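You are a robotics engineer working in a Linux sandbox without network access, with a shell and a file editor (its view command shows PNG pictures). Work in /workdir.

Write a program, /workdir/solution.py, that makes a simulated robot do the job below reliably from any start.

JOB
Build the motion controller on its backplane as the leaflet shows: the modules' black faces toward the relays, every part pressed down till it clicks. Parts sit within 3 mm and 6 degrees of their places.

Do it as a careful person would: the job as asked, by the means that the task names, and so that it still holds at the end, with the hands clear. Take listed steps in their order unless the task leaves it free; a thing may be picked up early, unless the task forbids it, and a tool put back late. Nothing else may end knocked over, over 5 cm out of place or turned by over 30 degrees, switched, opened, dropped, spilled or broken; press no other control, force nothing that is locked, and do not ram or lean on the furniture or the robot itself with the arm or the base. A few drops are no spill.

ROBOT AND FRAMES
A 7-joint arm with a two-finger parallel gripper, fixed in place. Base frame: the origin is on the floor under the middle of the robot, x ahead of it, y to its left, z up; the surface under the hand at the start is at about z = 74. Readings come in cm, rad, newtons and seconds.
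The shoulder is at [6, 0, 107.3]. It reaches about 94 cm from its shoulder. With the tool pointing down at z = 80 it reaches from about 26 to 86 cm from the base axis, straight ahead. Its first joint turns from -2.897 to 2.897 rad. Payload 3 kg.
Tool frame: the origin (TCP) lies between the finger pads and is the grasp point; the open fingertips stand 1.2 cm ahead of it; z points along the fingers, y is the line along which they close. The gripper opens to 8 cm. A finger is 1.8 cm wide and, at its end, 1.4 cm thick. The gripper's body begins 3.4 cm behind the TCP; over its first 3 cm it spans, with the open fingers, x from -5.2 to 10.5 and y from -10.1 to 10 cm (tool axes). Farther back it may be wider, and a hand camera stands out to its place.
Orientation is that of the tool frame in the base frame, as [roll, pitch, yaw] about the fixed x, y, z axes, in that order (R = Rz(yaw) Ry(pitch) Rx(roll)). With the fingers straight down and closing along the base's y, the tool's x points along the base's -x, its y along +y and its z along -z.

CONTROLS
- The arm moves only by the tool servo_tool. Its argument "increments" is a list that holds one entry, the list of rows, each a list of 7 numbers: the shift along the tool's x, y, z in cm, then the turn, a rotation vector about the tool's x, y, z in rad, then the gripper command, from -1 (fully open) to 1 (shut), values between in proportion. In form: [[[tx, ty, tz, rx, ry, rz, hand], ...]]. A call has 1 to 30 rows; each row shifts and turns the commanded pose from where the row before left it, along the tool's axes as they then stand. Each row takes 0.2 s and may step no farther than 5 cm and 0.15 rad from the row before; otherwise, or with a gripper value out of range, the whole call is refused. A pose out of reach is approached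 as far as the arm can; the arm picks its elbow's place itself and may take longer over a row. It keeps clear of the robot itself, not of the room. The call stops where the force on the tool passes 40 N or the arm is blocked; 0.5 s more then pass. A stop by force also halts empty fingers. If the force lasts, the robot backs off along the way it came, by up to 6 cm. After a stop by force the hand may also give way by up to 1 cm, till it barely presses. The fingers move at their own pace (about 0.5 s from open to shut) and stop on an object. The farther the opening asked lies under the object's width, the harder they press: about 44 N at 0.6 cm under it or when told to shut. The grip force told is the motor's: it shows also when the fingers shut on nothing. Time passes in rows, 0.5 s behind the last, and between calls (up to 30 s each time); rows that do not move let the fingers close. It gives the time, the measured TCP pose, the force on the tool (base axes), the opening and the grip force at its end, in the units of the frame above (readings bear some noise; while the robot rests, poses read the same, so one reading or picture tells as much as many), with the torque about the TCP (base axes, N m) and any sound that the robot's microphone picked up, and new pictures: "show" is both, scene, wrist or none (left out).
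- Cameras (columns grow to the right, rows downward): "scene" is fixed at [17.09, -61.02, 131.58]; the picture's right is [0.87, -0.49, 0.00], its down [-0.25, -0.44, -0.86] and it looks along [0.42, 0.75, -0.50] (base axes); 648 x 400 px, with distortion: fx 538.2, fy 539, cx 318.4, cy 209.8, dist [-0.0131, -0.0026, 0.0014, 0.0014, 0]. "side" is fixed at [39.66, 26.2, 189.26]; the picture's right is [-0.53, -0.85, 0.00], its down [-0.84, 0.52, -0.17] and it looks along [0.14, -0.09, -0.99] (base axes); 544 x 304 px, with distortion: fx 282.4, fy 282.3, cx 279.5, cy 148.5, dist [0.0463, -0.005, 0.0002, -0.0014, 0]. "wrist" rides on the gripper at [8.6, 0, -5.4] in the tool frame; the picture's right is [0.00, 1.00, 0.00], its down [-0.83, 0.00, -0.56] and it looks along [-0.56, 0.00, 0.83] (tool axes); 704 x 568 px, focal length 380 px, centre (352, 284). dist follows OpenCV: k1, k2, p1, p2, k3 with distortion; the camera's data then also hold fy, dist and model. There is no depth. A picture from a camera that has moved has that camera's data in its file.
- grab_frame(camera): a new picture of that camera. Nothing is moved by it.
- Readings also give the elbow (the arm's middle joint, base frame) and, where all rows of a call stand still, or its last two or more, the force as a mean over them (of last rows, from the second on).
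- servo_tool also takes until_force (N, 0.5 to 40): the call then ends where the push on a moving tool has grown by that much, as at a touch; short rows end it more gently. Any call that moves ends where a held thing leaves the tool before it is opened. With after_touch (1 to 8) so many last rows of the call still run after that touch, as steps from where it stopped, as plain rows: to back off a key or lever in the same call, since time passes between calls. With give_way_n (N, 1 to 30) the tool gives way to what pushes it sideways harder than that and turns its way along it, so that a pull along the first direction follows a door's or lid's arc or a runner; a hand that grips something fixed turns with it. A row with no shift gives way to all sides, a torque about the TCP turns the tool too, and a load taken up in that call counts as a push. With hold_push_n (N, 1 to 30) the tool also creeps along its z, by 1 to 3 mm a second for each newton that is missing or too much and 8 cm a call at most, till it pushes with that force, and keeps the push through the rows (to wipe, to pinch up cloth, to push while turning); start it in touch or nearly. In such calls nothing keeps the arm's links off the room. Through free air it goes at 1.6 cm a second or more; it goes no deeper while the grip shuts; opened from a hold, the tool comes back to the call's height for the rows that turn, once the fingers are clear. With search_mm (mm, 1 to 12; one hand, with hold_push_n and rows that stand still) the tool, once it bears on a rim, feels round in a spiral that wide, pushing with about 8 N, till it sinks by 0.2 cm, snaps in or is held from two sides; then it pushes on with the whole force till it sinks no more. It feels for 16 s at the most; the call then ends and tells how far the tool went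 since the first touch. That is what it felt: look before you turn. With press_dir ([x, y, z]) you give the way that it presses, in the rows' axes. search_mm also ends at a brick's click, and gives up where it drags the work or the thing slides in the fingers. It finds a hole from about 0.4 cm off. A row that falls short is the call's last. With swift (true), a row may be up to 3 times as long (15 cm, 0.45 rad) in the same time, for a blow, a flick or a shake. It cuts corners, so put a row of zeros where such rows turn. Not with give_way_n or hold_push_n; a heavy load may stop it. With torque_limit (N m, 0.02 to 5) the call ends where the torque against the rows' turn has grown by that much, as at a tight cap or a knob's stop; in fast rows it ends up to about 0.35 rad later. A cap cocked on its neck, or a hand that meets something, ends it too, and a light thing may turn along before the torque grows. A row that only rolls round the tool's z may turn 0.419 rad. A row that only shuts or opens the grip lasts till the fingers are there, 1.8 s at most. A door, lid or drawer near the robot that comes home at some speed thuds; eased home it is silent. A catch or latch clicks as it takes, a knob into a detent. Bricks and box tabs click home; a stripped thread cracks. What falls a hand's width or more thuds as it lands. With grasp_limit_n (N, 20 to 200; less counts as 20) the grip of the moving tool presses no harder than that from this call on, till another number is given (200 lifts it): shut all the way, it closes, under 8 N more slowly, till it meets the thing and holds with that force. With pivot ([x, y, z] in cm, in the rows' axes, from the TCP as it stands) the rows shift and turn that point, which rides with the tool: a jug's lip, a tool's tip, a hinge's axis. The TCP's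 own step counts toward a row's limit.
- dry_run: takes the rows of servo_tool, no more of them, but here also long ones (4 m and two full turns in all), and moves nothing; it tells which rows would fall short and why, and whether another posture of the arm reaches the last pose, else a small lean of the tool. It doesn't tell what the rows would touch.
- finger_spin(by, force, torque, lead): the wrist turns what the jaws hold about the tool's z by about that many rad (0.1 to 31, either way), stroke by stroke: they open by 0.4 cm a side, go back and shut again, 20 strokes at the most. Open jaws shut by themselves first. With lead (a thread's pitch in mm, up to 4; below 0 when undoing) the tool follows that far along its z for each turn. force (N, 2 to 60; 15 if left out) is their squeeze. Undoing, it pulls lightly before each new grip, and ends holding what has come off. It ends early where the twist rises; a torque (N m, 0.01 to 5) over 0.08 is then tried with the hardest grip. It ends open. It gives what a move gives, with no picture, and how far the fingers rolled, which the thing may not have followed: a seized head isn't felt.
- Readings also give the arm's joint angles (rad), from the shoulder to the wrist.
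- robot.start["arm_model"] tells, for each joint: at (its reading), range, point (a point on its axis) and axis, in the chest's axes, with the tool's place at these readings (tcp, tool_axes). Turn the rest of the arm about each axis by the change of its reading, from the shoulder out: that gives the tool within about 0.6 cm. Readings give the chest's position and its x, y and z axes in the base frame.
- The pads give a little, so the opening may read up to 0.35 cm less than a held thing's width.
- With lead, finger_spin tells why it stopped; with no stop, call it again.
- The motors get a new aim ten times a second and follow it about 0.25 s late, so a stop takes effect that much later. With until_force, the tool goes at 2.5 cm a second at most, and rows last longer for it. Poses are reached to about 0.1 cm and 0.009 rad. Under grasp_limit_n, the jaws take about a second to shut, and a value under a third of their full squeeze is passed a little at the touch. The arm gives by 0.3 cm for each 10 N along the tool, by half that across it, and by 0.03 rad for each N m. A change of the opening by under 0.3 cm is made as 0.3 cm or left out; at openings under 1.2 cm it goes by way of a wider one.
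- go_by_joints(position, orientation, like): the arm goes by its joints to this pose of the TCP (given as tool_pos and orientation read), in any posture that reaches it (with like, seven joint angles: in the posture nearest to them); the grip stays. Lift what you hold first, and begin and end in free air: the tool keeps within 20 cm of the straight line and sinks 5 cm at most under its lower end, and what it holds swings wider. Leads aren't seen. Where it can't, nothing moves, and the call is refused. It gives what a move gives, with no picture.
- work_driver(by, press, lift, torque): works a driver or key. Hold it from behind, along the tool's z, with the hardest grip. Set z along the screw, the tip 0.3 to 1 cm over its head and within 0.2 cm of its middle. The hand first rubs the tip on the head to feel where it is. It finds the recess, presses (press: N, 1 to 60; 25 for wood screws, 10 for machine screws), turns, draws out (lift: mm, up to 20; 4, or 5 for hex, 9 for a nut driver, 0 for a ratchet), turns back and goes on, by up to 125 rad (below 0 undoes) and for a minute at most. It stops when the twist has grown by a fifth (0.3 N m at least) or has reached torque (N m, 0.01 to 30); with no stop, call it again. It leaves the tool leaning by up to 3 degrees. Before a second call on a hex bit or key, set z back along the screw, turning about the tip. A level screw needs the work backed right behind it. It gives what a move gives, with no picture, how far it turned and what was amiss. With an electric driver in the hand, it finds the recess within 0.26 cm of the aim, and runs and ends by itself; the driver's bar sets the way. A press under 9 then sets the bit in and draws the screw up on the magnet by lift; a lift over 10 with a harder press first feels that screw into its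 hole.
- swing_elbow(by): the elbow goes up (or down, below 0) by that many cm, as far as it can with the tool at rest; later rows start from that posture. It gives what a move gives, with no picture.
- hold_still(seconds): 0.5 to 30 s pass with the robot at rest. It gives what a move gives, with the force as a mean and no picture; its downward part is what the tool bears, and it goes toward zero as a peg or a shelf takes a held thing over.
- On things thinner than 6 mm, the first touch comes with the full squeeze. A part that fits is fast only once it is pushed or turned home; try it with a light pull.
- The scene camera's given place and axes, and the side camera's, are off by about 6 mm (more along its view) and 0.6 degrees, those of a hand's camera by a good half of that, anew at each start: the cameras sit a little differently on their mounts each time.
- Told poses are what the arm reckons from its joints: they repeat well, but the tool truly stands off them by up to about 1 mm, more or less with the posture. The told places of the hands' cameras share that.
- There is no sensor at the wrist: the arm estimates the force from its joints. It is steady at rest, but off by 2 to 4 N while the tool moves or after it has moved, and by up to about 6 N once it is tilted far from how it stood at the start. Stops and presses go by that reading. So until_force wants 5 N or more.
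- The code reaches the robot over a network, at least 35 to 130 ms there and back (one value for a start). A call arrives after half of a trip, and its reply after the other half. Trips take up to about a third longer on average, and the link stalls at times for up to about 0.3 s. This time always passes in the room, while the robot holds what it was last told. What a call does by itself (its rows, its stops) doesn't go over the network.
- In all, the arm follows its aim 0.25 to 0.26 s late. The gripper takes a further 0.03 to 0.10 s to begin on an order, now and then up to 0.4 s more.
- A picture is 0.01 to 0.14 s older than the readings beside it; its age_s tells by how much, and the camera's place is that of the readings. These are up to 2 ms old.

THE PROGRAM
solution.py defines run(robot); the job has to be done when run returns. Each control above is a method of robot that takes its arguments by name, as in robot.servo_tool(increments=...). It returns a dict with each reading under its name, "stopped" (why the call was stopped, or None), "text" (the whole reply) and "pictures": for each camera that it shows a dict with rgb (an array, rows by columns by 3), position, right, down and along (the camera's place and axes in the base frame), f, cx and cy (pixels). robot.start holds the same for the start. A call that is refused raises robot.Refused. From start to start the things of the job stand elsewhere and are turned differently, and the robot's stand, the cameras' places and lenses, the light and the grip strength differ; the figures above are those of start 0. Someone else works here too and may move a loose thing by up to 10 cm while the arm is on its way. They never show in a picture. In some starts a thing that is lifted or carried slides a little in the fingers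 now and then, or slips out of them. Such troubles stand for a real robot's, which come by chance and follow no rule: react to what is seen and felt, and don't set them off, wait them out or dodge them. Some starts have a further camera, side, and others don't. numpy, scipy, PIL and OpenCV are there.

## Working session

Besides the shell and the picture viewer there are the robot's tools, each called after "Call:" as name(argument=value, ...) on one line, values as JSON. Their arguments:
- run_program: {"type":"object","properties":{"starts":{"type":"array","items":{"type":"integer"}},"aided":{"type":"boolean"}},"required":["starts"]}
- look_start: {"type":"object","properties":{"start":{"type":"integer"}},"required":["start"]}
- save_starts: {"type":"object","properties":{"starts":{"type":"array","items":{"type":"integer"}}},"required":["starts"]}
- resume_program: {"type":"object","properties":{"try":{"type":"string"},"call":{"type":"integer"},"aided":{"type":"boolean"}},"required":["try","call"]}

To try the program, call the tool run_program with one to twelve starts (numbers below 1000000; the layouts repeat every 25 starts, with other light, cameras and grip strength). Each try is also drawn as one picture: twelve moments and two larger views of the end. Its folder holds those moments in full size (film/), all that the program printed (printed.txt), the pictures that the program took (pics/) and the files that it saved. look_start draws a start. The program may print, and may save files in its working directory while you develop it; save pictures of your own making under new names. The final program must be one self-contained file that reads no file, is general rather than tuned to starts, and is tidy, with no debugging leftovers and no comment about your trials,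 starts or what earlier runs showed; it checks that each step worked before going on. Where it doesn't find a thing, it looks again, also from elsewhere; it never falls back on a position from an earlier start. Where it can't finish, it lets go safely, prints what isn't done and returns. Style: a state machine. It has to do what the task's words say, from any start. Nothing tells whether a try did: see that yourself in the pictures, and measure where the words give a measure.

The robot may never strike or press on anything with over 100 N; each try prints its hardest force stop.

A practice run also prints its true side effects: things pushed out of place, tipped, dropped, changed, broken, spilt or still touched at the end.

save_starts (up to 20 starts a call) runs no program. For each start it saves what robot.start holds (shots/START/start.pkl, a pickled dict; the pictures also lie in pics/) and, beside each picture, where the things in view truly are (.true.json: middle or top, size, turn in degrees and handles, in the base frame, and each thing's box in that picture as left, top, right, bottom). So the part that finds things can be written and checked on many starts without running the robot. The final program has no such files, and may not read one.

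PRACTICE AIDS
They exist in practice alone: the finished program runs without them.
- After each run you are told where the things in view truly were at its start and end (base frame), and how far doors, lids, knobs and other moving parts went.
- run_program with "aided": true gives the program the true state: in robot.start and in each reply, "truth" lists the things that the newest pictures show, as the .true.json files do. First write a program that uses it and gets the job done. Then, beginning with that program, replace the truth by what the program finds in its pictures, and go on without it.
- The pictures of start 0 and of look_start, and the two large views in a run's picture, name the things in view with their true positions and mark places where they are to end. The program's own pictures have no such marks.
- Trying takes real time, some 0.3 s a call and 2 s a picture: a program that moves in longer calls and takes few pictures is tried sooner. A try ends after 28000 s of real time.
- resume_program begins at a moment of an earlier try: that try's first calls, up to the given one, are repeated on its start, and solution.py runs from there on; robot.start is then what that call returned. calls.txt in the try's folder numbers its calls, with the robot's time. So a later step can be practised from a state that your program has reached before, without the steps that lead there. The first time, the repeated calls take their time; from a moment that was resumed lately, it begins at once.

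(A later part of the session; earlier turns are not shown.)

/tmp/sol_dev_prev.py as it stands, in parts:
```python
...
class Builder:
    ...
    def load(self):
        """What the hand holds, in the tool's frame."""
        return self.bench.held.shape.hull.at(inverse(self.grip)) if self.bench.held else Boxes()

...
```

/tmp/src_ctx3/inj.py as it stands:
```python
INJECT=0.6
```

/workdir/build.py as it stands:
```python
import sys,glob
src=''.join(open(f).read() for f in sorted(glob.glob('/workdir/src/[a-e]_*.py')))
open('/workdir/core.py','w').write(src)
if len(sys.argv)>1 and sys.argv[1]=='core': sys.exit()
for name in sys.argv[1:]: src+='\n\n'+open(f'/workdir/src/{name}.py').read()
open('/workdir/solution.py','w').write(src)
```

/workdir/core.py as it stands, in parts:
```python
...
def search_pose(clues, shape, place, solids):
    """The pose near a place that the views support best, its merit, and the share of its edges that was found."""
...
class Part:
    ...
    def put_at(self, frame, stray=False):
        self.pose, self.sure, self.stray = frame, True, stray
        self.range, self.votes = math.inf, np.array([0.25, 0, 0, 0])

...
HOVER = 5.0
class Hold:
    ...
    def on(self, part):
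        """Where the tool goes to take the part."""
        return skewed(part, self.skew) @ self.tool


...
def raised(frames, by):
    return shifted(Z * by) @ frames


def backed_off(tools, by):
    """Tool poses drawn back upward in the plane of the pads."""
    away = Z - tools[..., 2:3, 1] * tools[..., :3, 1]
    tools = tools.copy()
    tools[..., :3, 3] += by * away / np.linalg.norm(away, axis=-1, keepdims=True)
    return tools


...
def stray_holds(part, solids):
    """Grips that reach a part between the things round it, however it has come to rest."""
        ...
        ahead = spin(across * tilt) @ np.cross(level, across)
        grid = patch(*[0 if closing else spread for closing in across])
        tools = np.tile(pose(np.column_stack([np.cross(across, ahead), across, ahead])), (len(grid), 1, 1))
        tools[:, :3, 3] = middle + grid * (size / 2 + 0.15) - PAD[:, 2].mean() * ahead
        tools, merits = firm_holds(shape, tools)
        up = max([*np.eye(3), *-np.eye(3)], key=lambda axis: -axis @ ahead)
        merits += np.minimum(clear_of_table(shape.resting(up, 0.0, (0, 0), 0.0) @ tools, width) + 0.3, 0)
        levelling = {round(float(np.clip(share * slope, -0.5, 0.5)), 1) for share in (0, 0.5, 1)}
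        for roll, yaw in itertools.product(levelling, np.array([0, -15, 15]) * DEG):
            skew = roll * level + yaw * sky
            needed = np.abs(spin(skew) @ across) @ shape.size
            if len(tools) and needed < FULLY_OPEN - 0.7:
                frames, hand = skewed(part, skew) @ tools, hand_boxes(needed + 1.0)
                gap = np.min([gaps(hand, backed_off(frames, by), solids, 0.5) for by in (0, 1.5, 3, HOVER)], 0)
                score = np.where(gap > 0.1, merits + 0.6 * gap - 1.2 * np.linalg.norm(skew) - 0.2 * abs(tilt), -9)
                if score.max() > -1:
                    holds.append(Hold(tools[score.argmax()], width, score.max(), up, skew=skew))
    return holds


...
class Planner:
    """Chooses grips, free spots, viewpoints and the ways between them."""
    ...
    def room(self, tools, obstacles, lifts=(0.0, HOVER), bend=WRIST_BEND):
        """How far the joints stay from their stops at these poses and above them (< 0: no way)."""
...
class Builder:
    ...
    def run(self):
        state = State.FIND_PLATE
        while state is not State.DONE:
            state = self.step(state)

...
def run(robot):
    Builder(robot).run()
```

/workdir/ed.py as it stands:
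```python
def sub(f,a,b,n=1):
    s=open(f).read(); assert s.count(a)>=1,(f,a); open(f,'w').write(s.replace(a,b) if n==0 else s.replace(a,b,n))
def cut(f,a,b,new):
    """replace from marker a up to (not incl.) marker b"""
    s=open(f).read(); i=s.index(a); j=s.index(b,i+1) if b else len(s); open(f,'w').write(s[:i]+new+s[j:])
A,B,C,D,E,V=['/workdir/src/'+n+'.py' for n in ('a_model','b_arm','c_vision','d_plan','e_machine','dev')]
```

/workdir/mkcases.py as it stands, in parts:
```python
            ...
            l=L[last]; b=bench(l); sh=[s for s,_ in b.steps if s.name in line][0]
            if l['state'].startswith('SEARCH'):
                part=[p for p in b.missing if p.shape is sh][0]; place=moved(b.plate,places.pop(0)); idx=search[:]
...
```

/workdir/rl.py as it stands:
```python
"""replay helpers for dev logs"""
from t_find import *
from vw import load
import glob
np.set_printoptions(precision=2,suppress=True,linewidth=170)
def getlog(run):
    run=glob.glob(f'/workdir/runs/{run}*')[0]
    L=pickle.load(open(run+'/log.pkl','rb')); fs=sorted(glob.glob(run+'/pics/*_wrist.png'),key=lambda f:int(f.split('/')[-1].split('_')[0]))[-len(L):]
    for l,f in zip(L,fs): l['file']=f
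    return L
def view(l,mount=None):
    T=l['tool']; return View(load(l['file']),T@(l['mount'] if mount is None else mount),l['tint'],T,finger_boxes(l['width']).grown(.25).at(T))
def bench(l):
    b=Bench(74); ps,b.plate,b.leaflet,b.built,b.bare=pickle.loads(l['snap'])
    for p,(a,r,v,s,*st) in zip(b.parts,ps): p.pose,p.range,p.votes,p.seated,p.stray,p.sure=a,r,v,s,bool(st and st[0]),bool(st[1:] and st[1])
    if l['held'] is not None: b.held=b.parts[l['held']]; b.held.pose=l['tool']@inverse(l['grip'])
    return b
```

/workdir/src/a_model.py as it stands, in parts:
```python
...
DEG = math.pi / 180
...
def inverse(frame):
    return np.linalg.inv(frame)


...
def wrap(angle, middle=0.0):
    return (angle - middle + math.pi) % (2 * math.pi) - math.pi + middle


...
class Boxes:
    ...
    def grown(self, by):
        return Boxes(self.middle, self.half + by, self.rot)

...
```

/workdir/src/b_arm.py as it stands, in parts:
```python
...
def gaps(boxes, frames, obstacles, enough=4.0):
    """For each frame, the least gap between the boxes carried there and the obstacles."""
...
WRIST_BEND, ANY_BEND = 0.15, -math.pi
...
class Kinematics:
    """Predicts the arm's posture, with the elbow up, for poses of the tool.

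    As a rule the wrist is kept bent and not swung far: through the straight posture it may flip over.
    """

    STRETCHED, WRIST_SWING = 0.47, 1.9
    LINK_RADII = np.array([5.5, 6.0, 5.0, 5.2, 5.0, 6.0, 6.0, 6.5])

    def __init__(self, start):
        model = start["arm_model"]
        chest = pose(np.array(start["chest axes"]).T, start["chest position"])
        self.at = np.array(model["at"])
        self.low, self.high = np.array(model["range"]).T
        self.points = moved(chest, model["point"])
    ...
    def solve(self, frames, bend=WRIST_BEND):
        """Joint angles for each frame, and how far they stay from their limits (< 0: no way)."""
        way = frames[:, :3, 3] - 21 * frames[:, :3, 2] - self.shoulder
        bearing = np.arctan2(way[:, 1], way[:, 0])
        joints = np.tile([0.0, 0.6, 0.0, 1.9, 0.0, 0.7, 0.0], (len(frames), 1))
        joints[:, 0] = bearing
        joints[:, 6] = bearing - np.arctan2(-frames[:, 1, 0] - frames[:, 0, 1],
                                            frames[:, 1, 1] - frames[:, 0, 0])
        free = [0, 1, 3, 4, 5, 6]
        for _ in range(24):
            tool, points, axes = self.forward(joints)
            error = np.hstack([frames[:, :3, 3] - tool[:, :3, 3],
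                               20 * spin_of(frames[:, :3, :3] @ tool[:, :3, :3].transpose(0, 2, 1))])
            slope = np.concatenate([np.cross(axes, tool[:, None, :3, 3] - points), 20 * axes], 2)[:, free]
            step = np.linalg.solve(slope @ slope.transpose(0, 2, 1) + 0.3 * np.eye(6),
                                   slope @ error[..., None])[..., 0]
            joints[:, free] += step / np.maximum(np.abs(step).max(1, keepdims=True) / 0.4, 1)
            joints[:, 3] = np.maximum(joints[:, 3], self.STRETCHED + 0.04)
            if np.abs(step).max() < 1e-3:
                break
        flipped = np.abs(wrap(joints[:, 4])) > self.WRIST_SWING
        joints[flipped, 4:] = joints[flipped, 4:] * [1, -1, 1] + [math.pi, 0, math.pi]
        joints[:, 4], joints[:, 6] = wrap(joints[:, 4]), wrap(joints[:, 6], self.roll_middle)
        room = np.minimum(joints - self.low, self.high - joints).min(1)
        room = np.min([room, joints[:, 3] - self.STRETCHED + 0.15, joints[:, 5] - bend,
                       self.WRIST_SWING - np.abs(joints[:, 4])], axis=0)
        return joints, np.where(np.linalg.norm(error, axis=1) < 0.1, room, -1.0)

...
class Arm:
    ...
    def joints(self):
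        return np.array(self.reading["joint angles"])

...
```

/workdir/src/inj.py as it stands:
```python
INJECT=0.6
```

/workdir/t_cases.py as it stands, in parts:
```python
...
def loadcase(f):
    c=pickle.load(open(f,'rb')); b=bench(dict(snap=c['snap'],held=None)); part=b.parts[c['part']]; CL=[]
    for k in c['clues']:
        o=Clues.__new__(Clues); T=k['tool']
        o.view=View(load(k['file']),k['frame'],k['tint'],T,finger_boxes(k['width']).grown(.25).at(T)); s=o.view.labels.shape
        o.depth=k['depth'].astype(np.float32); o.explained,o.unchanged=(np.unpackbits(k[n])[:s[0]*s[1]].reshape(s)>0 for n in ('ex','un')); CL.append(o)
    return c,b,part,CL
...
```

```bash
cd /workdir && cat > /tmp/e.py <<'E'
from ed import *
sub(D,'np.array([0, -15, 15]) * DEG):\n            skew = roll','np.array([0, -14, 14, -28, 28]) * DEG):\n            skew = roll')
sub(D,'''                gap = np.min([gaps(hand, backed_off(frames, by), solids, 0.5) for by in (0, 1.5, 3, HOVER)], 0)
''','''                gap = gaps(hand, frames, solids, 0.5)
                for by in (1.5, 3, HOVER):
                    free = gap > 0.1
                    gap[free] = np.minimum(gap[free], gaps(hand, backed_off(frames[free], by), solids, 0.5))
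''')
E
./py /tmp/e.py; python3 build.py core; export OMP_NUM_THREADS=1 OPENBLAS_NUM_THREADS=1; ./py t_holds.py 39_ | sed 's/  */ /g'; echo "INJECT, DROP = 0.3, 0.5" > src/inj.py; python3 build.py inj dev
```

```text
01539_00 processo [-2.6 3.6 5.6] [-0. -0. 1.] across [0. 1. 0.] tilt 15 roll -0 skew 0 open 7.8 merit 1.18 up [0. 0. 1.] 0.6s
01539_06 relay [-10.1 -5.2 3.5] [ 0. -0. 1.] across [1. 0. 0.] tilt 0 roll 1 skew 0 open 4.6 merit 1.30 up [0. 0. 1.] 1.0s
01539_07 relay [ 6.8 -1.6 2.1] [ 0.6 0.8 -0. ] across [-0. -0. -1.] tilt 0 roll 0 skew 0 open 5.1 merit 0.60 up [0. 1. 0.] 3.9s
01539_08 relay [ 6.9 -1.6 2. ] [ 0.6 0.8 -0. ] across [-0. -0. -1.] tilt 0 roll 1 skew 0 open 5.1 merit 0.57 up [0. 1. 0.] 3.6s
01539_10 relay [ 7. -1.5 2. ] [ 0.7 0.7 -0. ] NONE 3.6s
01539_15 relay [ 7. -1.5 2. ] [ 0.7 0.7 -0. ] NONE 3.5s
01539_16 relay [ 6.7 -1.4 2. ] [ 0.7 0.8 -0. ] NONE 3.4s
```

```bash
cd /workdir && cat > /tmp/a.py <<'E'
from t_cases import *
c,b,part,CL=loadcase('cases/015_start39_10.pkl'); sh=part.shape
fr,m,s=search_pose(CL,sh,c['place'],b.solids(part)); part.put_at(fr,True)
S=pickle.load(open('shots/14/start.pkl','rb')); pl=Planner(None,Kinematics(S),b)
print(inverse(b.plate)@fr, b.plate)
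solids=b.solids(part).grown(.08); H=stray_holds(part,solids); print(len(H))
for h in sorted(H,key=lambda h:-h.merit)[:14]:
    t=h.on(part); print('%.2f'%h.merit,h.skew,(inverse(b.plate)@t)[:3,1:].T.round(2).tolist(),pl.room(t[None],solids),pl.room(t[None],solids,bend=ANY_BEND),pl.kinematics.solve(t[None],ANY_BEND))
E
./py /tmp/a.py | cut -c1-250
```

```text
[[-0.02  0.01 -1.    9.05]
 [-0.75  0.66  0.02 -1.49]
 [ 0.66  0.75 -0.    2.04]
 [ 0.    0.    0.    1.  ]] [[-0.    1.   -0.   55.5 ]
 [-1.   -0.   -0.    1.97]
 [-0.    0.    1.   74.01]
 [ 0.    0.    0.    1.  ]]
5
0.98 [0. 0. 0.] [[1.0, -0.02, 0.0], [0.01, 0.26, -0.97], [6.99, -1.77, 2.49]] [-0.3] [-0.04] (array([[-0.16,  0.48,  0.  ,  2.55, -0.22, -0.15, -3.06]]), array([0.42]))
0.86 [ 0.  0. -0.] [[-1.0, 0.02, -0.0], [0.01, 0.5, -0.87], [6.99, -1.83, 2.47]] [-0.74] [-0.02] (array([[-0.15,  0.59,  0.  ,  2.62, -0.11, -0.59, -0.03]]), array([-0.02]))
0.86 [0. 0. 0.] [[1.0, -0.02, 0.0], [0.01, 0.5, -0.87], [6.99, -1.83, 2.47]] [-0.74] [-0.02] (array([[-0.15,  0.59,  0.  ,  2.62, -0.11, -0.59, -3.16]]), array([-0.02]))
0.76 [0. 0. 0.] [[1.0, -0.02, 0.0], [0.01, 0.71, -0.71], [6.99, -1.88, 2.43]] [-1.17] [-0.44] (array([[-0.16,  0.77,  0.  ,  2.6 , -0.11, -1.02, -3.18]]), array([-0.44]))
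0.27 [ 0.  0. -0.] [[-1.0, 0.02, -0.0], [0.01, 0.71, -0.71], [6.98, -1.75, 3.58]] [-1.15] [-0.42] (array([[-0.16,  0.73,  0.  ,  2.62, -0.11, -1.  , -0.04]]), array([-0.42]))
```

```bash
cd /workdir && cat >> /tmp/a.py <<'E'
h=max(H,key=lambda h:h.merit); t=h.on(part); k=pl.kinematics
for lift in range(0,20,2): print(lift,k.solve(raised(t,lift)[None],ANY_BEND))
print(k.low,k.high)
E
./py /tmp/a.py | cut -c1-250 | tail -11
```

```text
0 (array([[-0.16,  0.48,  0.  ,  2.55, -0.22, -0.15, -3.06]]), array([0.42]))
2 (array([[-0.21,  0.42,  0.  ,  2.55, -0.48, -0.1 , -2.85]]), array([0.48]))
4 (array([[ 0.03,  0.36,  0.  ,  2.54,  0.75, -0.02, -3.85]]), array([-0.2]))
6 (array([[-0.03,  0.28,  0.  ,  2.6 ,  0.39,  0.  , -3.55]]), array([0.09]))
8 (array([[-0.07,  0.22,  0.  ,  2.62,  0.21,  0.05, -3.41]]), array([0.24]))
10 (array([[-0.09,  0.15,  0.  ,  2.63,  0.14,  0.1 , -3.35]]), array([0.3]))
12 (array([[-0.09,  0.09,  0.  ,  2.63,  0.1 ,  0.16, -3.32]]), array([0.33]))
14 (array([[-0.1 ,  0.03,  0.  ,  2.63,  0.08,  0.22, -3.3 ]]), array([0.35]))
16 (array([[-0.1 , -0.02,  0.  ,  2.63,  0.07,  0.28, -3.29]]), array([0.36]))
18 (array([[-0.1 , -0.08,  0.  ,  2.62,  0.06,  0.34, -3.28]]), array([0.37]))
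[-2.86 -1.73 -2.86  0.1  -2.86 -0.58 -3.65] [2.86 1.73 2.86 3.04 2.86 3.12 2.08]
```

```bash
cd /workdir && cat > /tmp/e.py <<'E'
from ed import *
sub(B,'''        joints[:, 4], joints[:, 6] = wrap(joints[:, 4]), wrap(joints[:, 6], self.roll_middle)
''','''        straight = np.abs(joints[:, 5]) < self.STRAIGHT
        joints[:, 4], joints[:, 6] = (wrap(joints[:, 4]) * ~straight,
                                      wrap(joints[:, 6] + joints[:, 4] * straight, self.roll_middle))
''')
sub(B,'np.linalg.norm(error, axis=1) < 0.1, room','np.linalg.norm(error, axis=1) < np.where(straight, 1.0, 0.1), room')
sub(B,'STRETCHED, WRIST_SWING = 0.47, 1.9','STRETCHED, STRAIGHT, WRIST_SWING = 0.47, 0.12, 1.9')
E
./py /tmp/e.py; python3 build.py core; export OMP_NUM_THREADS=1 OPENBLAS_NUM_THREADS=1; ./py t_holds.py 39_1 | sed 's/  */ /g'; python3 build.py inj dev
```

```text
01539_10 relay [ 7. -1.5 2. ] [ 0.7 0.7 -0. ] across [-0. -0. -1.] tilt 15 roll 0 skew 0 open 5.1 merit 0.98 up [1. 0. 0.] 3.3s
01539_15 relay [ 7. -1.5 2. ] [ 0.7 0.7 -0. ] across [-0. -0. -1.] tilt 15 roll 0 skew 0 open 5.1 merit 0.95 up [1. 0. 0.] 3.3s
01539_16 relay [ 6.7 -1.4 2. ] [ 0.7 0.8 -0. ] across [-0. -0. -1.] tilt 15 roll 0 skew 0 open 5.1 merit 0.94 up [1. 0. 0.] 3.3s
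```

Call:
run_program(starts=[19,20,21,22,23,24], aided=true)

```text
start 19: the program ran to its end; ended at 2836 s after 1329 calls; force stops 2, the hardest at 40 N; side effects: none; picture: runs/016_start19/film.png
truly, at the start (base frame, cm): supply module middle [44.2, 56.5, 75.9], turned -19.0 degrees; processor module middle [48.7, 24.2, 76.2], turned 39.0 degrees; input module middle [23.8, 65.4, 75.2], turned -8.0 degrees; output module middle [62.3, 8.1, 75.2], turned -178.0 degrees; safety module middle [76.4, 12.7, 75.2], turned -114.0 degrees; axis module middle [82.9, 19.4, 75.5], turned -25.0 degrees; terminal block middle [43.4, 67.3, 74.7], turned -50.0 degrees; memory block middle [61.6, 55.5, 74.7], turned -12.0 degrees; terminal block middle [41.8, 43.1, 74.7], turned 76.0 degrees; terminal block middle [92.3, 11.5, 74.7], turned 88.0 degrees; terminal block middle [73.4, 38.7, 74.7], turned -99.0 degrees; terminal block middle [82.2, 32.4, 74.7], turned 96.0 degrees; plug-in relay middle [55.9, 19.7, 75.1], turned -13.0 degrees; plug-in relay middle [20.3, 43.4, 75.1], turned 42.0 degrees; plug-in relay middle [38.6, 37.0, 75.1], turned 29.0 degrees; fuse carrier middle [74.6, 21.7, 74.7], turned -45.0 degrees
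truly, at the end (base frame, cm): supply module middle [54.4, 42.8, 78.2], turned -45.0 degrees; processor module middle [58.0, 39.2, 78.2], turned -45.0 degrees; input module middle [61.1, 36.1, 78.2], turned -45.0 degrees; output module middle [63.5, 33.7, 78.2], turned -45.0 degrees; safety module middle [65.9, 31.3, 78.2], turned -45.0 degrees; axis module middle [68.5, 28.7, 78.2], turned -45.0 degrees; terminal block middle [54.4, 42.8, 82.0], turned 135.0 degrees; memory block middle [58.0, 39.2, 82.0], turned -45.0 degrees; terminal block middle [61.1, 36.1, 82.0], turned 135.0 degrees; terminal block middle [63.5, 33.7, 82.0], turned -45.0 degrees; terminal block middle [65.9, 31.3, 82.0], turned 135.0 degrees; terminal block middle [68.5, 28.7, 82.0], turned 135.0 degrees; plug-in relay middle [55.1, 30.8, 77.0], turned -44.0 degrees; plug-in relay middle [51.8, 34.0, 77.0], turned 135.0 degrees; plug-in relay middle [48.6, 37.3, 77.0], turned -44.0 degrees; fuse carrier middle [59.3, 26.5, 76.4], turned 135.0 degrees
..........................................................................................................................................................................................................................................................................................................................................................................................................................................................................................................................................................................................................................................................................................................................................................................................................................................................................................................................................................................................................................................................................................................................................................................................................................................................................................................................................................................................................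.....................................................................................................................................................................................................................................................................................................................................................................................................................................................................................................................................................................................................................................................................................................................................................................................................................................................................................................................................................................................................................................................................................................................................................
RESULT built 17  sim 2836 real 1447

start 20: the program ran to its end; ended at 2340 s after 1104 calls; force stops 0; side effects: none; picture: runs/016_start20/film.png
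truly, at the start (base frame, cm): supply module middle [74.2, 20.4, 75.9], turned 91.0 degrees; processor module middle [57.4, 49.8, 76.2], turned -143.0 degrees; input module middle [43.7, 41.2, 75.2], turned 126.0 degrees; output module middle [66.6, -22.0, 75.2], turned -45.0 degrees; safety module middle [54.5, -18.0, 75.2], turned -128.0 degrees; axis module middle [63.1, -8.1, 75.5], turned 110.0 degrees; terminal block middle [65.7, 37.0, 74.7], turned -128.0 degrees; memory block middle [54.4, 36.9, 74.7], turned 101.0 degrees; terminal block middle [44.4, 22.4, 74.7], turned 68.0 degrees; terminal block middle [75.1, -15.5, 74.7], turned 18.0 degrees; terminal block middle [76.4, 11.6, 74.7], turned -122.0 degrees; terminal block middle [48.0, -0.3, 74.7], turned 20.0 degrees; plug-in relay middle [44.2, 58.6, 75.1], turned 70.0 degrees; plug-in relay middle [38.7, 17.6, 75.1], turned 109.0 degrees; plug-in relay middle [72.7, 39.6, 75.1], turned -13.0 degrees; fuse carrier middle [41.0, -9.6, 74.7], turned -71.0 degrees
truly, at the end (base frame, cm): supply module middle [63.7, 26.8, 78.2], turned -90.0 degrees; processor module middle [63.7, 21.7, 78.2], turned -90.0 degrees; input module middle [63.7, 17.3, 78.2], turned -90.0 degrees; output module middle [63.7, 13.9, 78.2], turned -90.0 degrees; safety module middle [63.7, 10.5, 78.2], turned -90.0 degrees; axis module middle [63.7, 6.8, 78.2], turned -90.0 degrees; terminal block middle [63.7, 26.8, 82.0], turned 90.0 degrees; memory block middle [63.7, 21.7, 82.0], turned 90.0 degrees; terminal block middle [63.7, 17.3, 82.0], turned 90.0 degrees; terminal block middle [63.7, 13.9, 82.0], turned 90.0 degrees; terminal block middle [63.7, 10.5, 82.0], turned 90.0 degrees; terminal block middle [63.7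, 6.8, 82.0], turned 90.0 degrees; plug-in relay middle [55.7, 17.8, 77.0], turned 90.0 degrees; plug-in relay middle [55.7, 27.0, 77.0], turned -91.0 degrees; plug-in relay middle [55.7, 22.3, 77.0], turned -90.0 degrees; fuse carrier middle [55.7, 7.2, 76.3], turned 90.0 degrees
......................................................................................................................................................................................................................................................................................................................................................................................................................................................................................................................................................................................................................................................................................................................................................................................................................................................................................................................................................................................................................................................................................................................................................................................................................................................................................................................................................................................................................................................................................................................................................................................................................................................................................................................................................................................................................................................................................................................................................................................................................................................................................................................................................................................................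.........................................................................................................................................................................................................................................................................................................................................................
RESULT built 17  sim 2339 real 1226

start 21: the program ran to its end; ended at 2912 s after 1362 calls; force stops 0; side effects: none; picture: runs/016_start21/film.png
truly, at the start (base frame, cm): supply module middle [43.5, 18.5, 75.9], turned 113.0 degrees; processor module middle [60.6, 42.0, 76.2], turned 138.0 degrees; input module middle [75.4, 15.3, 75.2], turned -15.0 degrees; output module middle [84.3, -3.7, 75.2], turned 139.0 degrees; safety module middle [64.0, -10.2, 75.2], turned -38.0 degrees; axis module middle [63.4, -21.8, 75.5], turned -171.0 degrees; terminal block middle [36.2, 34.2, 74.7], turned 93.0 degrees; memory block middle [56.8, 54.0, 74.7], turned 109.0 degrees; terminal block middle [73.1, 28.9, 74.7], turned 1.0 degrees; terminal block middle [77.0, -14.9, 74.7], turned -59.0 degrees; terminal block middle [33.1, -1.6, 74.7], turned -102.0 degrees; terminal block middle [51.5, -4.2, 74.7], turned -171.0 degrees; plug-in relay middle [45.9, 35.4, 75.1], turned 138.0 degrees; plug-in relay middle [70.5, 37.2, 75.1], turned 52.0 degrees; plug-in relay middle [71.2, 49.9, 75.1], turned 74.0 degrees; fuse carrier middle [45.1, 7.6, 74.7], turned 102.0 degrees
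truly, at the end (base frame, cm): supply module middle [63.7, 26.8, 78.2], turned -90.0 degrees; processor module middle [63.7, 21.7, 78.2], turned -90.0 degrees; input module middle [63.7, 17.3, 78.2], turned -90.0 degrees; output module middle [63.7, 13.9, 78.2], turned -90.0 degrees; safety module middle [63.7, 10.5, 78.2], turned -90.0 degrees; axis module middle [63.7, 6.8, 78.2], turned -90.0 degrees; terminal block middle [63.7, 26.8, 82.0], turned -90.0 degrees; memory block middle [63.7, 21.7, 82.0], turned 90.0 degrees; terminal block middle [63.7, 17.3, 82.0], turned -90.0 degrees; terminal block middle [63.7, 13.9, 82.0], turned 90.0 degrees; terminal block middle [63.7, 10.5, 82.0], turned -90.0 degrees; terminal block middle [63.7, 6.8, 82.0], turned -90.0 degrees; plug-in relay middle [55.6, 27.0, 77.1], turned -89.0 degrees; plug-in relay middle [55.7, 22.5, 77.0], turned 90.0 degrees; plug-in relay middle [55.7, 17.8, 77.0], turned 90.0 degrees; fuse carrier middle [55.7, 11.8, 76.4], turned 90.0 degrees
.................................................................................................................................................................................................................................................................................................................................................................................................................................................................................................................................................................................................................................................................................................................................................................................................................................................................................................................................................................................................................................................................................................................................................................................................................................................................................................................................................................................................................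..............................................................................................................................................................................................................................................................................................................................................................................................................................................................................................................................................................................................................................................................................................................................................................................................................................................................................................................................................................................................................................................................................................................................................
RESULT built 17  sim 2912 real 1450

start 22: the program ran to its end; ended at 1990 s after 880 calls; force stops 0; side effects: none; picture: runs/016_start22/film.png
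truly, at the start (base frame, cm): supply module middle [17.9, 53.3, 75.9], turned -15.0 degrees; processor module middle [33.8, 79.6, 76.2], turned 80.0 degrees; input module middle [26.3, 71.1, 75.2], turned -64.0 degrees; output module middle [74.3, 41.3, 75.2], turned -75.0 degrees; safety module middle [29.3, 38.9, 75.2], turned 58.0 degrees; axis module middle [61.9, 37.9, 75.5], turned -123.0 degrees; terminal block middle [39.8, 74.5, 74.7], turned -49.0 degrees; memory block middle [54.7, 63.5, 74.7], turned -120.0 degrees; terminal block middle [13.2, 83.9, 74.7], turned -136.0 degrees; terminal block middle [61.2, 58.3, 74.7], turned 82.0 degrees; terminal block middle [31.6, 49.2, 74.7], turned -155.0 degrees; terminal block middle [64.7, 24.0, 74.7], turned 163.0 degrees; plug-in relay middle [13.9, 71.1, 75.1], turned 115.0 degrees; plug-in relay middle [47.6, 68.8, 75.1], turned -130.0 degrees; plug-in relay middle [22.7, 64.4, 75.1], turned -65.0 degrees; fuse carrier middle [43.8, 29.4, 74.7], turned 145.0 degrees
truly, at the end (base frame, cm): supply module middle [40.2, 64.0, 78.2], turned -45.0 degrees; processor module middle [43.8, 60.4, 78.2], turned -45.0 degrees; input module middle [47.0, 57.3, 78.2], turned -45.0 degrees; output module middle [49.4, 54.9, 78.2], turned -45.0 degrees; safety module middle [51.8, 52.5, 78.2], turned -45.0 degrees; axis module middle [54.4, 49.9, 78.2], turned -45.0 degrees; terminal block middle [40.2, 64.0, 82.0], turned 135.0 degrees; memory block middle [43.8, 60.4, 82.0], turned -45.0 degrees; terminal block middle [53.2, 59.6, 74.9], turned -149.0 degrees; terminal block middle [73.0, 23.7, 74.7], turned 80.0 degrees; terminal block middle [31.6, 49.2, 74.7], turned -155.0 degrees; terminal block middle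 [64.7, 24.0, 74.7], turned 163.0 degrees; plug-in relay middle [13.9, 71.1, 75.1], turned 115.0 degrees; plug-in relay middle [7.7, 65.4, 76.0], turned -134.0 degrees; plug-in relay middle [22.7, 64.4, 75.1], turned -65.0 degrees; fuse carrier middle [43.8, 29.4, 74.7], turned 145.0 degrees
...........................................................................................................................................................................................................................................................................................................................................................................................................................................................................................................................................................................................................................................................................................................................................................................................................................................................................................................................................................................................................................................................................................................................................................................................................................................................................................................................................................................................................................................................................................................................................................................................................................................................................................................................................................................................................................................................................................................................................................................................................................................................................................................................................................................................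...............................................................................................................................................................................................................................................................................................................................
RESULT built 8 the white terminal block did not go in sim 1990 real 1029

start 23: the program ran to its end; ended at 2614 s after 1183 calls; force stops 0; side effects: none; picture: runs/016_start23/film.png
truly, at the start (base frame, cm): supply module middle [39.7, 12.4, 75.9], turned 169.0 degrees; processor module middle [65.6, 11.2, 76.2], turned 115.0 degrees; input module middle [62.6, -6.0, 75.2], turned 171.0 degrees; output module middle [50.2, -63.0, 75.2], turned -164.0 degrees; safety module middle [67.2, -52.8, 75.2], turned 34.0 degrees; axis module middle [49.3, -49.1, 75.5], turned 49.0 degrees; terminal block middle [71.0, 3.6, 74.7], turned -94.0 degrees; memory block middle [42.1, -30.8, 74.7], turned 56.0 degrees; terminal block middle [50.2, 2.2, 74.7], turned -67.0 degrees; terminal block middle [68.1, -14.1, 74.7], turned -4.0 degrees; terminal block middle [28.9, -40.4, 74.7], turned -45.0 degrees; terminal block middle [41.7, -44.9, 74.7], turned 111.0 degrees; plug-in relay middle [48.8, 12.4, 75.1], turned 159.0 degrees; plug-in relay middle [70.1, -25.2, 75.1], turned -174.0 degrees; plug-in relay middle [39.4, -4.1, 75.1], turned 43.0 degrees; fuse carrier middle [41.3, -37.3, 74.7], turned 70.0 degrees
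truly, at the end (base frame, cm): supply module middle [58.7, -18.2, 78.2], turned -90.0 degrees; processor module middle [58.7, -23.3, 78.2], turned -90.0 degrees; input module middle [58.7, -27.7, 78.2], turned -90.0 degrees; output module middle [58.7, -31.1, 78.2], turned -90.0 degrees; safety module middle [58.7, -34.5, 78.2], turned -90.0 degrees; axis module middle [58.7, -38.2, 78.2], turned -89.0 degrees; terminal block middle [58.7, -18.2, 82.0], turned -90.0 degrees; memory block middle [58.7, -23.3, 82.0], turned -90.0 degrees; terminal block middle [58.7, -27.7, 82.0], turned -89.0 degrees; terminal block middle [58.7, -31.1, 82.0], turned 90.0 degrees; terminal block middle [58.7, -34.5, 82.0], turned -90.0 degrees; terminal block middle [58.7, -38.2, 82.0], turned -89.0 degrees; plug-in relay middle [50.7, -22.6, 77.0], turned -89.0 degrees; plug-in relay middle [50.7, -27.2, 77.0], turned -91.0 degrees; plug-in relay middle [50.7, -18.0, 77.0], turned 91.0 degrees; fuse carrier middle [50.7, -33.2, 76.4], turned -90.0 degrees
............................................................................................................................................................................................................................................................................................................................................................................................................................................................................................................................................................................................................................................................................................................................................................................................................................................................................................................................................................................................................................................................................................................................................................................................................................................................................................................................................................................................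...................................................................................................................................................................................................................................................................................................................................................................................................................................................................................................................................................................................................................................................................................................................................................................................................................................................................................................................................................................................................................................................................................................................................................................
RESULT built 17  sim 2614 real 1334

start 24: the program ran to its end; ended at 2523 s after 1169 calls; force stops 0; side effects: none; picture: runs/016_start24/film.png
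truly, at the start (base frame, cm): supply module middle [75.9, 24.6, 75.9], turned 87.0 degrees; processor module middle [61.2, 27.8, 76.2], turned 178.0 degrees; input module middle [58.2, 48.0, 75.2], turned -99.0 degrees; output module middle [39.4, -2.5, 75.2], turned -118.0 degrees; safety module middle [75.7, 10.8, 75.2], turned 37.0 degrees; axis module middle [60.9, -17.3, 75.5], turned -149.0 degrees; terminal block middle [77.4, 40.5, 74.7], turned -29.0 degrees; memory block middle [47.0, 18.8, 74.7], turned 75.0 degrees; terminal block middle [59.3, 35.7, 74.7], turned -178.0 degrees; terminal block middle [60.2, -30.5, 74.7], turned -47.0 degrees; terminal block middle [32.9, -13.2, 74.7], turned -157.0 degrees; terminal block middle [40.5, 5.3, 74.7], turned -95.0 degrees; plug-in relay middle [40.5, 19.6, 75.1], turned 157.0 degrees; plug-in relay middle [46.1, 11.9, 75.1], turned 179.0 degrees; plug-in relay middle [68.9, 36.1, 75.1], turned -21.0 degrees; fuse carrier middle [78.6, -25.9, 74.7], turned -179.0 degrees
truly, at the end (base frame, cm): supply module middle [63.7, 16.8, 78.2], turned -90.0 degrees; processor module middle [63.7, 11.7, 78.2], turned -90.0 degrees; input module middle [63.7, 7.3, 78.2], turned -90.0 degrees; output module middle [63.7, 3.9, 78.2], turned -90.0 degrees; safety module middle [63.7, 0.5, 78.2], turned -90.0 degrees; axis module middle [63.7, -3.2, 78.2], turned -90.0 degrees; terminal block middle [63.7, 16.8, 82.0], turned 90.0 degrees; memory block middle [63.7, 11.7, 82.0], turned -90.0 degrees; terminal block middle [63.7, 7.3, 82.0], turned -90.0 degrees; terminal block middle [63.7, 3.9, 82.0], turned -91.0 degrees; terminal block middle [63.7, 0.5, 82.0], turned -90.0 degrees; terminal block middle [63.7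, -3.2, 82.0], turned 91.0 degrees; plug-in relay middle [55.7, 7.8, 77.0], turned 91.0 degrees; plug-in relay middle [55.7, 17.1, 77.0], turned -90.0 degrees; plug-in relay middle [55.6, 12.4, 77.0], turned -89.0 degrees; fuse carrier middle [55.7, 1.8, 76.4], turned -90.0 degrees
.....................................................................................................................................................................................................................................................................................................................................................................................................................................................................................................................................................................................................................................................................................................................................................................................................................................................................................................................................................................................................................................................................................................................................................................................................................................................................................................................................................................................................................................................................................................................................................................................................................................................................................................................................................................................................................................................................................................................................................................................................................................................................................................................................................................................................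..........................................................................................................................................................................................................................................................................................................................................................
RESULT built 17  sim 2523 real 1273
```

```bash
cd /workdir
for d in runs/016*; do echo "$d inj $(grep -c INJECT $d/printed.txt) nat $(grep -c 'left the tool' $d/printed.txt) moves $(grep -c MOVE $d/printed.txt) graspfail $(grep -c 'GRASP -> RECOVER' $d/printed.txt) apprfail $(grep -c 'APPROACH -> RECOVER' $d/printed.txt) rechoose $(grep -c 'APPROACH -> CHOOSE' $d/printed.txt) pressfail $(grep -c 'PRESS -> RECOVER' $d/printed.txt) pull $(grep -c PULL $d/printed.txt) table $(grep -c 'SEARCH_TABLE ->' $d/printed.txt) doubt $(grep -c DOUBT $d/printed.txt) unwind $(grep -c UNWIND $d/printed.txt) short $(grep -c SHORT $d/printed.txt) fly $(grep -c FLY $d/printed.txt)"; done; awk '/^\[8\]/{f=1} f' runs/016_start22/printed.txt | sed 's/  */ /g; s/terminal block/term/' | cut -c1-150 | grep -v "pic \|CHOOSE -> \|^\.\." | head -70
```

```text
runs/016_start19 inj 16 nat 0 moves 77 graspfail 0 apprfail 0 rechoose 0 pressfail 0 pull 0 table 0 doubt 0 unwind 0 short 0 fly 0
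runs/016_start20 inj 12 nat 0 moves 62 graspfail 0 apprfail 0 rechoose 1 pressfail 0 pull 0 table 0 doubt 0 unwind 1 short 0 fly 0
runs/016_start21 inj 19 nat 0 moves 77 graspfail 0 apprfail 0 rechoose 0 pressfail 0 pull 0 table 1 doubt 0 unwind 0 short 0 fly 0
runs/016_start22 inj 10 nat 1 moves 46 graspfail 1 apprfail 0 rechoose 0 pressfail 0 pull 0 table 0 doubt 0 unwind 0 short 0 fly 1
runs/016_start23 inj 11 nat 2 moves 62 graspfail 0 apprfail 0 rechoose 0 pressfail 0 pull 0 table 2 doubt 0 unwind 0 short 0 fly 2
runs/016_start24 inj 14 nat 0 moves 67 graspfail 0 apprfail 0 rechoose 1 pressfail 0 pull 0 table 0 doubt 0 unwind 0 short 0 fly 0
[8] t=1558 c=710 VERIFY -> CHOOSE (0.5s)
 LOCATE white term EXAMINE merit 2.44 share 0.88 [-42.95 -1.81 0.68] sky [ 1. 0.01 -0. ] err 0.05 tilt 90/90
[8] t=1574 c=716 EXAMINE -> CHOOSE (2.8s)
 MOVE white term shift [13.25 83.91 74.71] [1. 0. 0.] tilt -30 roll -0 skew 0 open 5.8 merit 0.46 -> [ 0.98 60.49 74.71]
[8] t=1583 c=718 APPROACH -> GRASP (0.2s)
 c720 {'until_force': 9} [13.35, 84.07, 75.84] F [-1.8, -0.2, 0.6] w 5.81 
[8] t=1590 c=723 GRASP -> SET_DOWN (0.0s)
 c725 {} [-0.8, 60.54, 85.81] F [-1.6, 0.7, 0.1] w 5.81 thud 
 INJECT SET_DOWN white term h 10.1
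[8] t=1596 c=727 RECOVER -> CHOOSE (0.0s)
[8] t=1600 c=729 SEARCH_NEAR -> CHOOSE (0.5s)
 LOCATE white term EXAMINE merit 2.51 share 0.89 [-35.6 -28.39 0.69] sky [1. 0.01 0.01] err 0.07 tilt 90/89
[8] t=1615 c=736 EXAMINE -> CHOOSE (2.7s)
 MOVE white term shift [-0.36 59.92 74.71] [1. 0. 0.] tilt -0 roll -0 skew 0 open 5.8 merit 0.73 -> [ 0.9 60.03 74.71]
[8] t=1624 c=738 APPROACH -> GRASP (0.5s)
 c740 {'until_force': 9} [-0.1, 60.2, 75.37] F [-0.4, -1.0, -0.1] w 5.81 
[8] t=1631 c=742 GRASP -> SET_DOWN (0.0s)
 c744 {'until_force': 5} [-0.81, 60.7, 75.46] F [-0.4, 0.6, -0.3] w 3.29 stopped in row 10: the force on the tool changed by as much as was asked; the
[8] t=1640 c=745 SET_DOWN -> CHOOSE (0.0s)
 MOVE white term turn [-0.37 60.49 74.71] [1. 0. 0.] tilt 51 roll -0 skew 0 open 5.8 merit 0.54 -> [-3.19 63.32 74.01]
[8] t=1643 c=748 APPROACH -> GRASP (0.5s)
 c750 {'until_force': 9} [-1.5, 60.94, 75.64] F [0.3, 2.4, 0.0] w 5.81 
[8] t=1650 c=753 GRASP -> SET_DOWN (0.0s)
 c755 {'until_force': 5} [-2.39, 64.07, 76.53] F [0.6, -0.3, 0.9] w 3.29 stopped in row 10: the force on the tool changed by as much as was asked; the
[8] t=1659 c=756 SET_DOWN -> CHOOSE (0.0s)
 MOVE white term SEAT [-3.19 63.32 75.36] [0. 0. 1.] tilt 0 roll 0 skew 0 open 5.8 merit 1.44 -> [46.93 57.27 80.61]
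[8] t=1662 c=759 APPROACH -> GRASP (0.4s)
 c761 {'until_force': 9} [-3.12, 63.36, 76.88] F [-1.0, 0.0, 0.8] w 5.81 
[8] t=1669 c=764 GRASP -> ALIGN (0.0s)
 INJECT ALIGN white term h 2.6
[8] t=1679 c=769 RECOVER -> CHOOSE (0.0s)
[8] t=1687 c=773 SEARCH_NEAR -> SEARCH_PLATE (0.9s)
 PLACES white term [(5.3, [1.8, 9.4, 1.7]), (1.6, [-3.6, 4.0, 8.3]), (1.2, [-4.2, 1.6, 8.3])]
 LOCATE white term SEARCH_PLATE merit 2.14 share 0.88 [2.39 9.7 0.86] sky [ 0.99 -0.1 -0.01] err 0.09 tilt 90/90
[8] t=1727 c=788 SEARCH_PLATE -> CHOOSE (8.2s)
 MOVE white term STRAY [53.44 59.95 74.87] [1. 0. 0.] tilt -0 roll 0 skew 28 open 5.0 merit -0.14 -> [56.56 37.27 74.71]
[8] t=1736 c=789 APPROACH -> GRASP (0.0s)
 c791 {'until_force': 9} [54.68, 61.34, 75.58] F [-1.0, -0.3, 0.0] w 5.0 
[8] t=1743 c=795 GRASP -> RECOVER (0.0s)
[8] t=1744 c=796 RECOVER -> CHOOSE (0.0s)
[8] t=1755 c=801 SEARCH_NEAR -> SEARCH_PLATE (0.5s)
 PLACES white term [(4.7, [2.4, 10.0, 1.1]), (1.7, [-3.6, 4.0, 8.3]), (1.6, [-4.2, 1.6, 8.3])]
 LOCATE white term SEARCH_PLATE merit 2.01 share 0.94 [2.48 9.25 0.87] sky [ 0.99 -0.12 -0.05] err 0.04 tilt 90/93
[8] t=1794 c=816 SEARCH_PLATE -> CHOOSE (7.7s)
 LOCATE white term CHOOSE merit 2.09 share 0.93 [2.49 9.24 0.84] sky [-0.99 0.12 -0.05] err 0.07 tilt 90/93
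 LOCATE white term CHOOSE merit 2.01 share 0.92 [2.49 9.25 0.86] sky [-0.99 0.12 -0.06] err 0.05 tilt 90/93
 LOCATE white term CHOOSE merit 2.00 share 0.93 [2.5 9.25 0.84] sky [ 0.99 -0.12 -0.06] err 0.07 tilt 90/94
 LOCATE white term CHOOSE merit 2.02 share 0.93 [2.49 9.21 0.81] sky [ 0.99 -0.11 -0.06] err 0.11 tilt 90/94
 LOCATE white term CHOOSE merit 2.02 share 0.93 [2.49 9.25 0.87] sky [-0.99 0.12 -0.07] err 0.04 tilt 90/94
 LOCATE white term CHOOSE merit 2.04 share 0.94 [2.5 9.25 0.89] sky [-0.99 0.12 -0.06] err 0.04 tilt 90/93
 LOCATE white term CHOOSE merit 2.04 share 0.92 [2.5 9.24 0.88] sky [ 0.99 -0.13 -0.07] err 0.05 tilt 90/94
 LOCATE white term CHOOSE merit 2.02 share 0.91 [2.49 9.22 0.87] sky [ 0.99 -0.12 -0.05] err 0.06 tilt 90/93
 LOCATE white term CHOOSE merit 1.93 share 0.89 [2.5 9.24 0.87] sky [ 0.99 -0.13 -0.05] err 0.05 tilt 90/93
Not done, since the white term did not go in. Still to be put in: white terminal block, red terminal block, yellow terminal block, green terminal bloc
[8] t=1990 c=880 GIVE_UP -> DONE (0.0s)
RESULT built 8 the white term did not go in sim 1990 real 1029
```

```bash
cd /workdir && sed -i "s/if l\['state'\].startswith('SEARCH'):/if 'EXAMINE' in line: continue\n            if l['state'].startswith('SEARCH'):/" mkcases.py && export OMP_NUM_THREADS=1 OPENBLAS_NUM_THREADS=1; (./py mkcases.py 016_start19 016_start20 016_start21 > /tmp/c1.txt 2>&1 &) ; ./py mkcases.py 016_start22 016_start23 016_start24 > /tmp/c2.txt 2>&1; sleep 10; grep start22 /tmp/c2.txt | head -5; grep -h LOCATE runs/016*/printed.txt | awk '{for(i=1;i<=NF;i++){if($i=="merit")m=$(i+1); if($i=="share")s=$(i+1); if($i=="err")e=$(i+1)}; if(m<1.2||s<0.72||e>0.25) print}' | sed 's/  */ /g' | cut -c1-150; grep -h LOCATE runs/016*/printed.txt | wc -l
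```

```text
016_start22_00 processor module 8 (array([-4.31,  1.36,  5.59]), 0)
016_start22_01 output module 8 (array([6.87, 2.64, 3.39]), 90)
016_start22_02 blue terminal block 8 (array([-5.23,  2.28,  8.19]), 90)
016_start22_03 white terminal block 8 (array([2.48, 9.71, 0.89]), 90)
016_start22_04 white terminal block 8 (array([2.48, 9.28, 0.89]), 90)
 LOCATE fuse carrier EXAMINE merit 2.28 share 0.82 [ 25.08 -23.11 0.6 ] sky [ 1. -0.01 0. ] err 26.30 tilt 90/90
 LOCATE fuse carrier EXAMINE merit 2.28 share 0.80 [ 25.13 -12.72 0.64] sky [ 1. 0. -0.01] err 21.50 tilt 0/91
 LOCATE fuse carrier EXAMINE merit 2.07 share 0.79 [20.44 10.36 0.64] sky [ 1. -0.01 0.02] err 29.20 tilt 90/89
 LOCATE fuse carrier EXAMINE merit 1.87 share 0.73 [12.91 18.5 0.65] sky [1. 0.01 0.03] err 24.61 tilt 0/88
 LOCATE fuse carrier EXAMINE merit 1.82 share 0.69 [12.33 11.65 0.68] sky [ 1. -0.01 -0.01] err 18.02 tilt 0/91
 LOCATE memory block SEARCH_TABLE merit -0.08 share 0.67 [38.59 -7.99 2.23] sky [0.02 0.96 0.3 ] err 1.02 tilt 180/73
 LOCATE memory block SEARCH_TABLE merit -0.64 share 0.34 [ 37.19 -10.45 6.1 ] sky [-0.52 -0.55 0.66] err 5.81 tilt 180/49
 LOCATE fuse carrier EXAMINE merit 2.17 share 0.78 [20.26 3.13 0.65] sky [-1. 0.01 0. ] err 17.16 tilt 0/90
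 LOCATE fuse carrier EXAMINE merit 2.21 share 0.80 [41.9 -7.81 0.64] sky [ 1. -0.02 0.01] err 33.54 tilt 90/90
193
```

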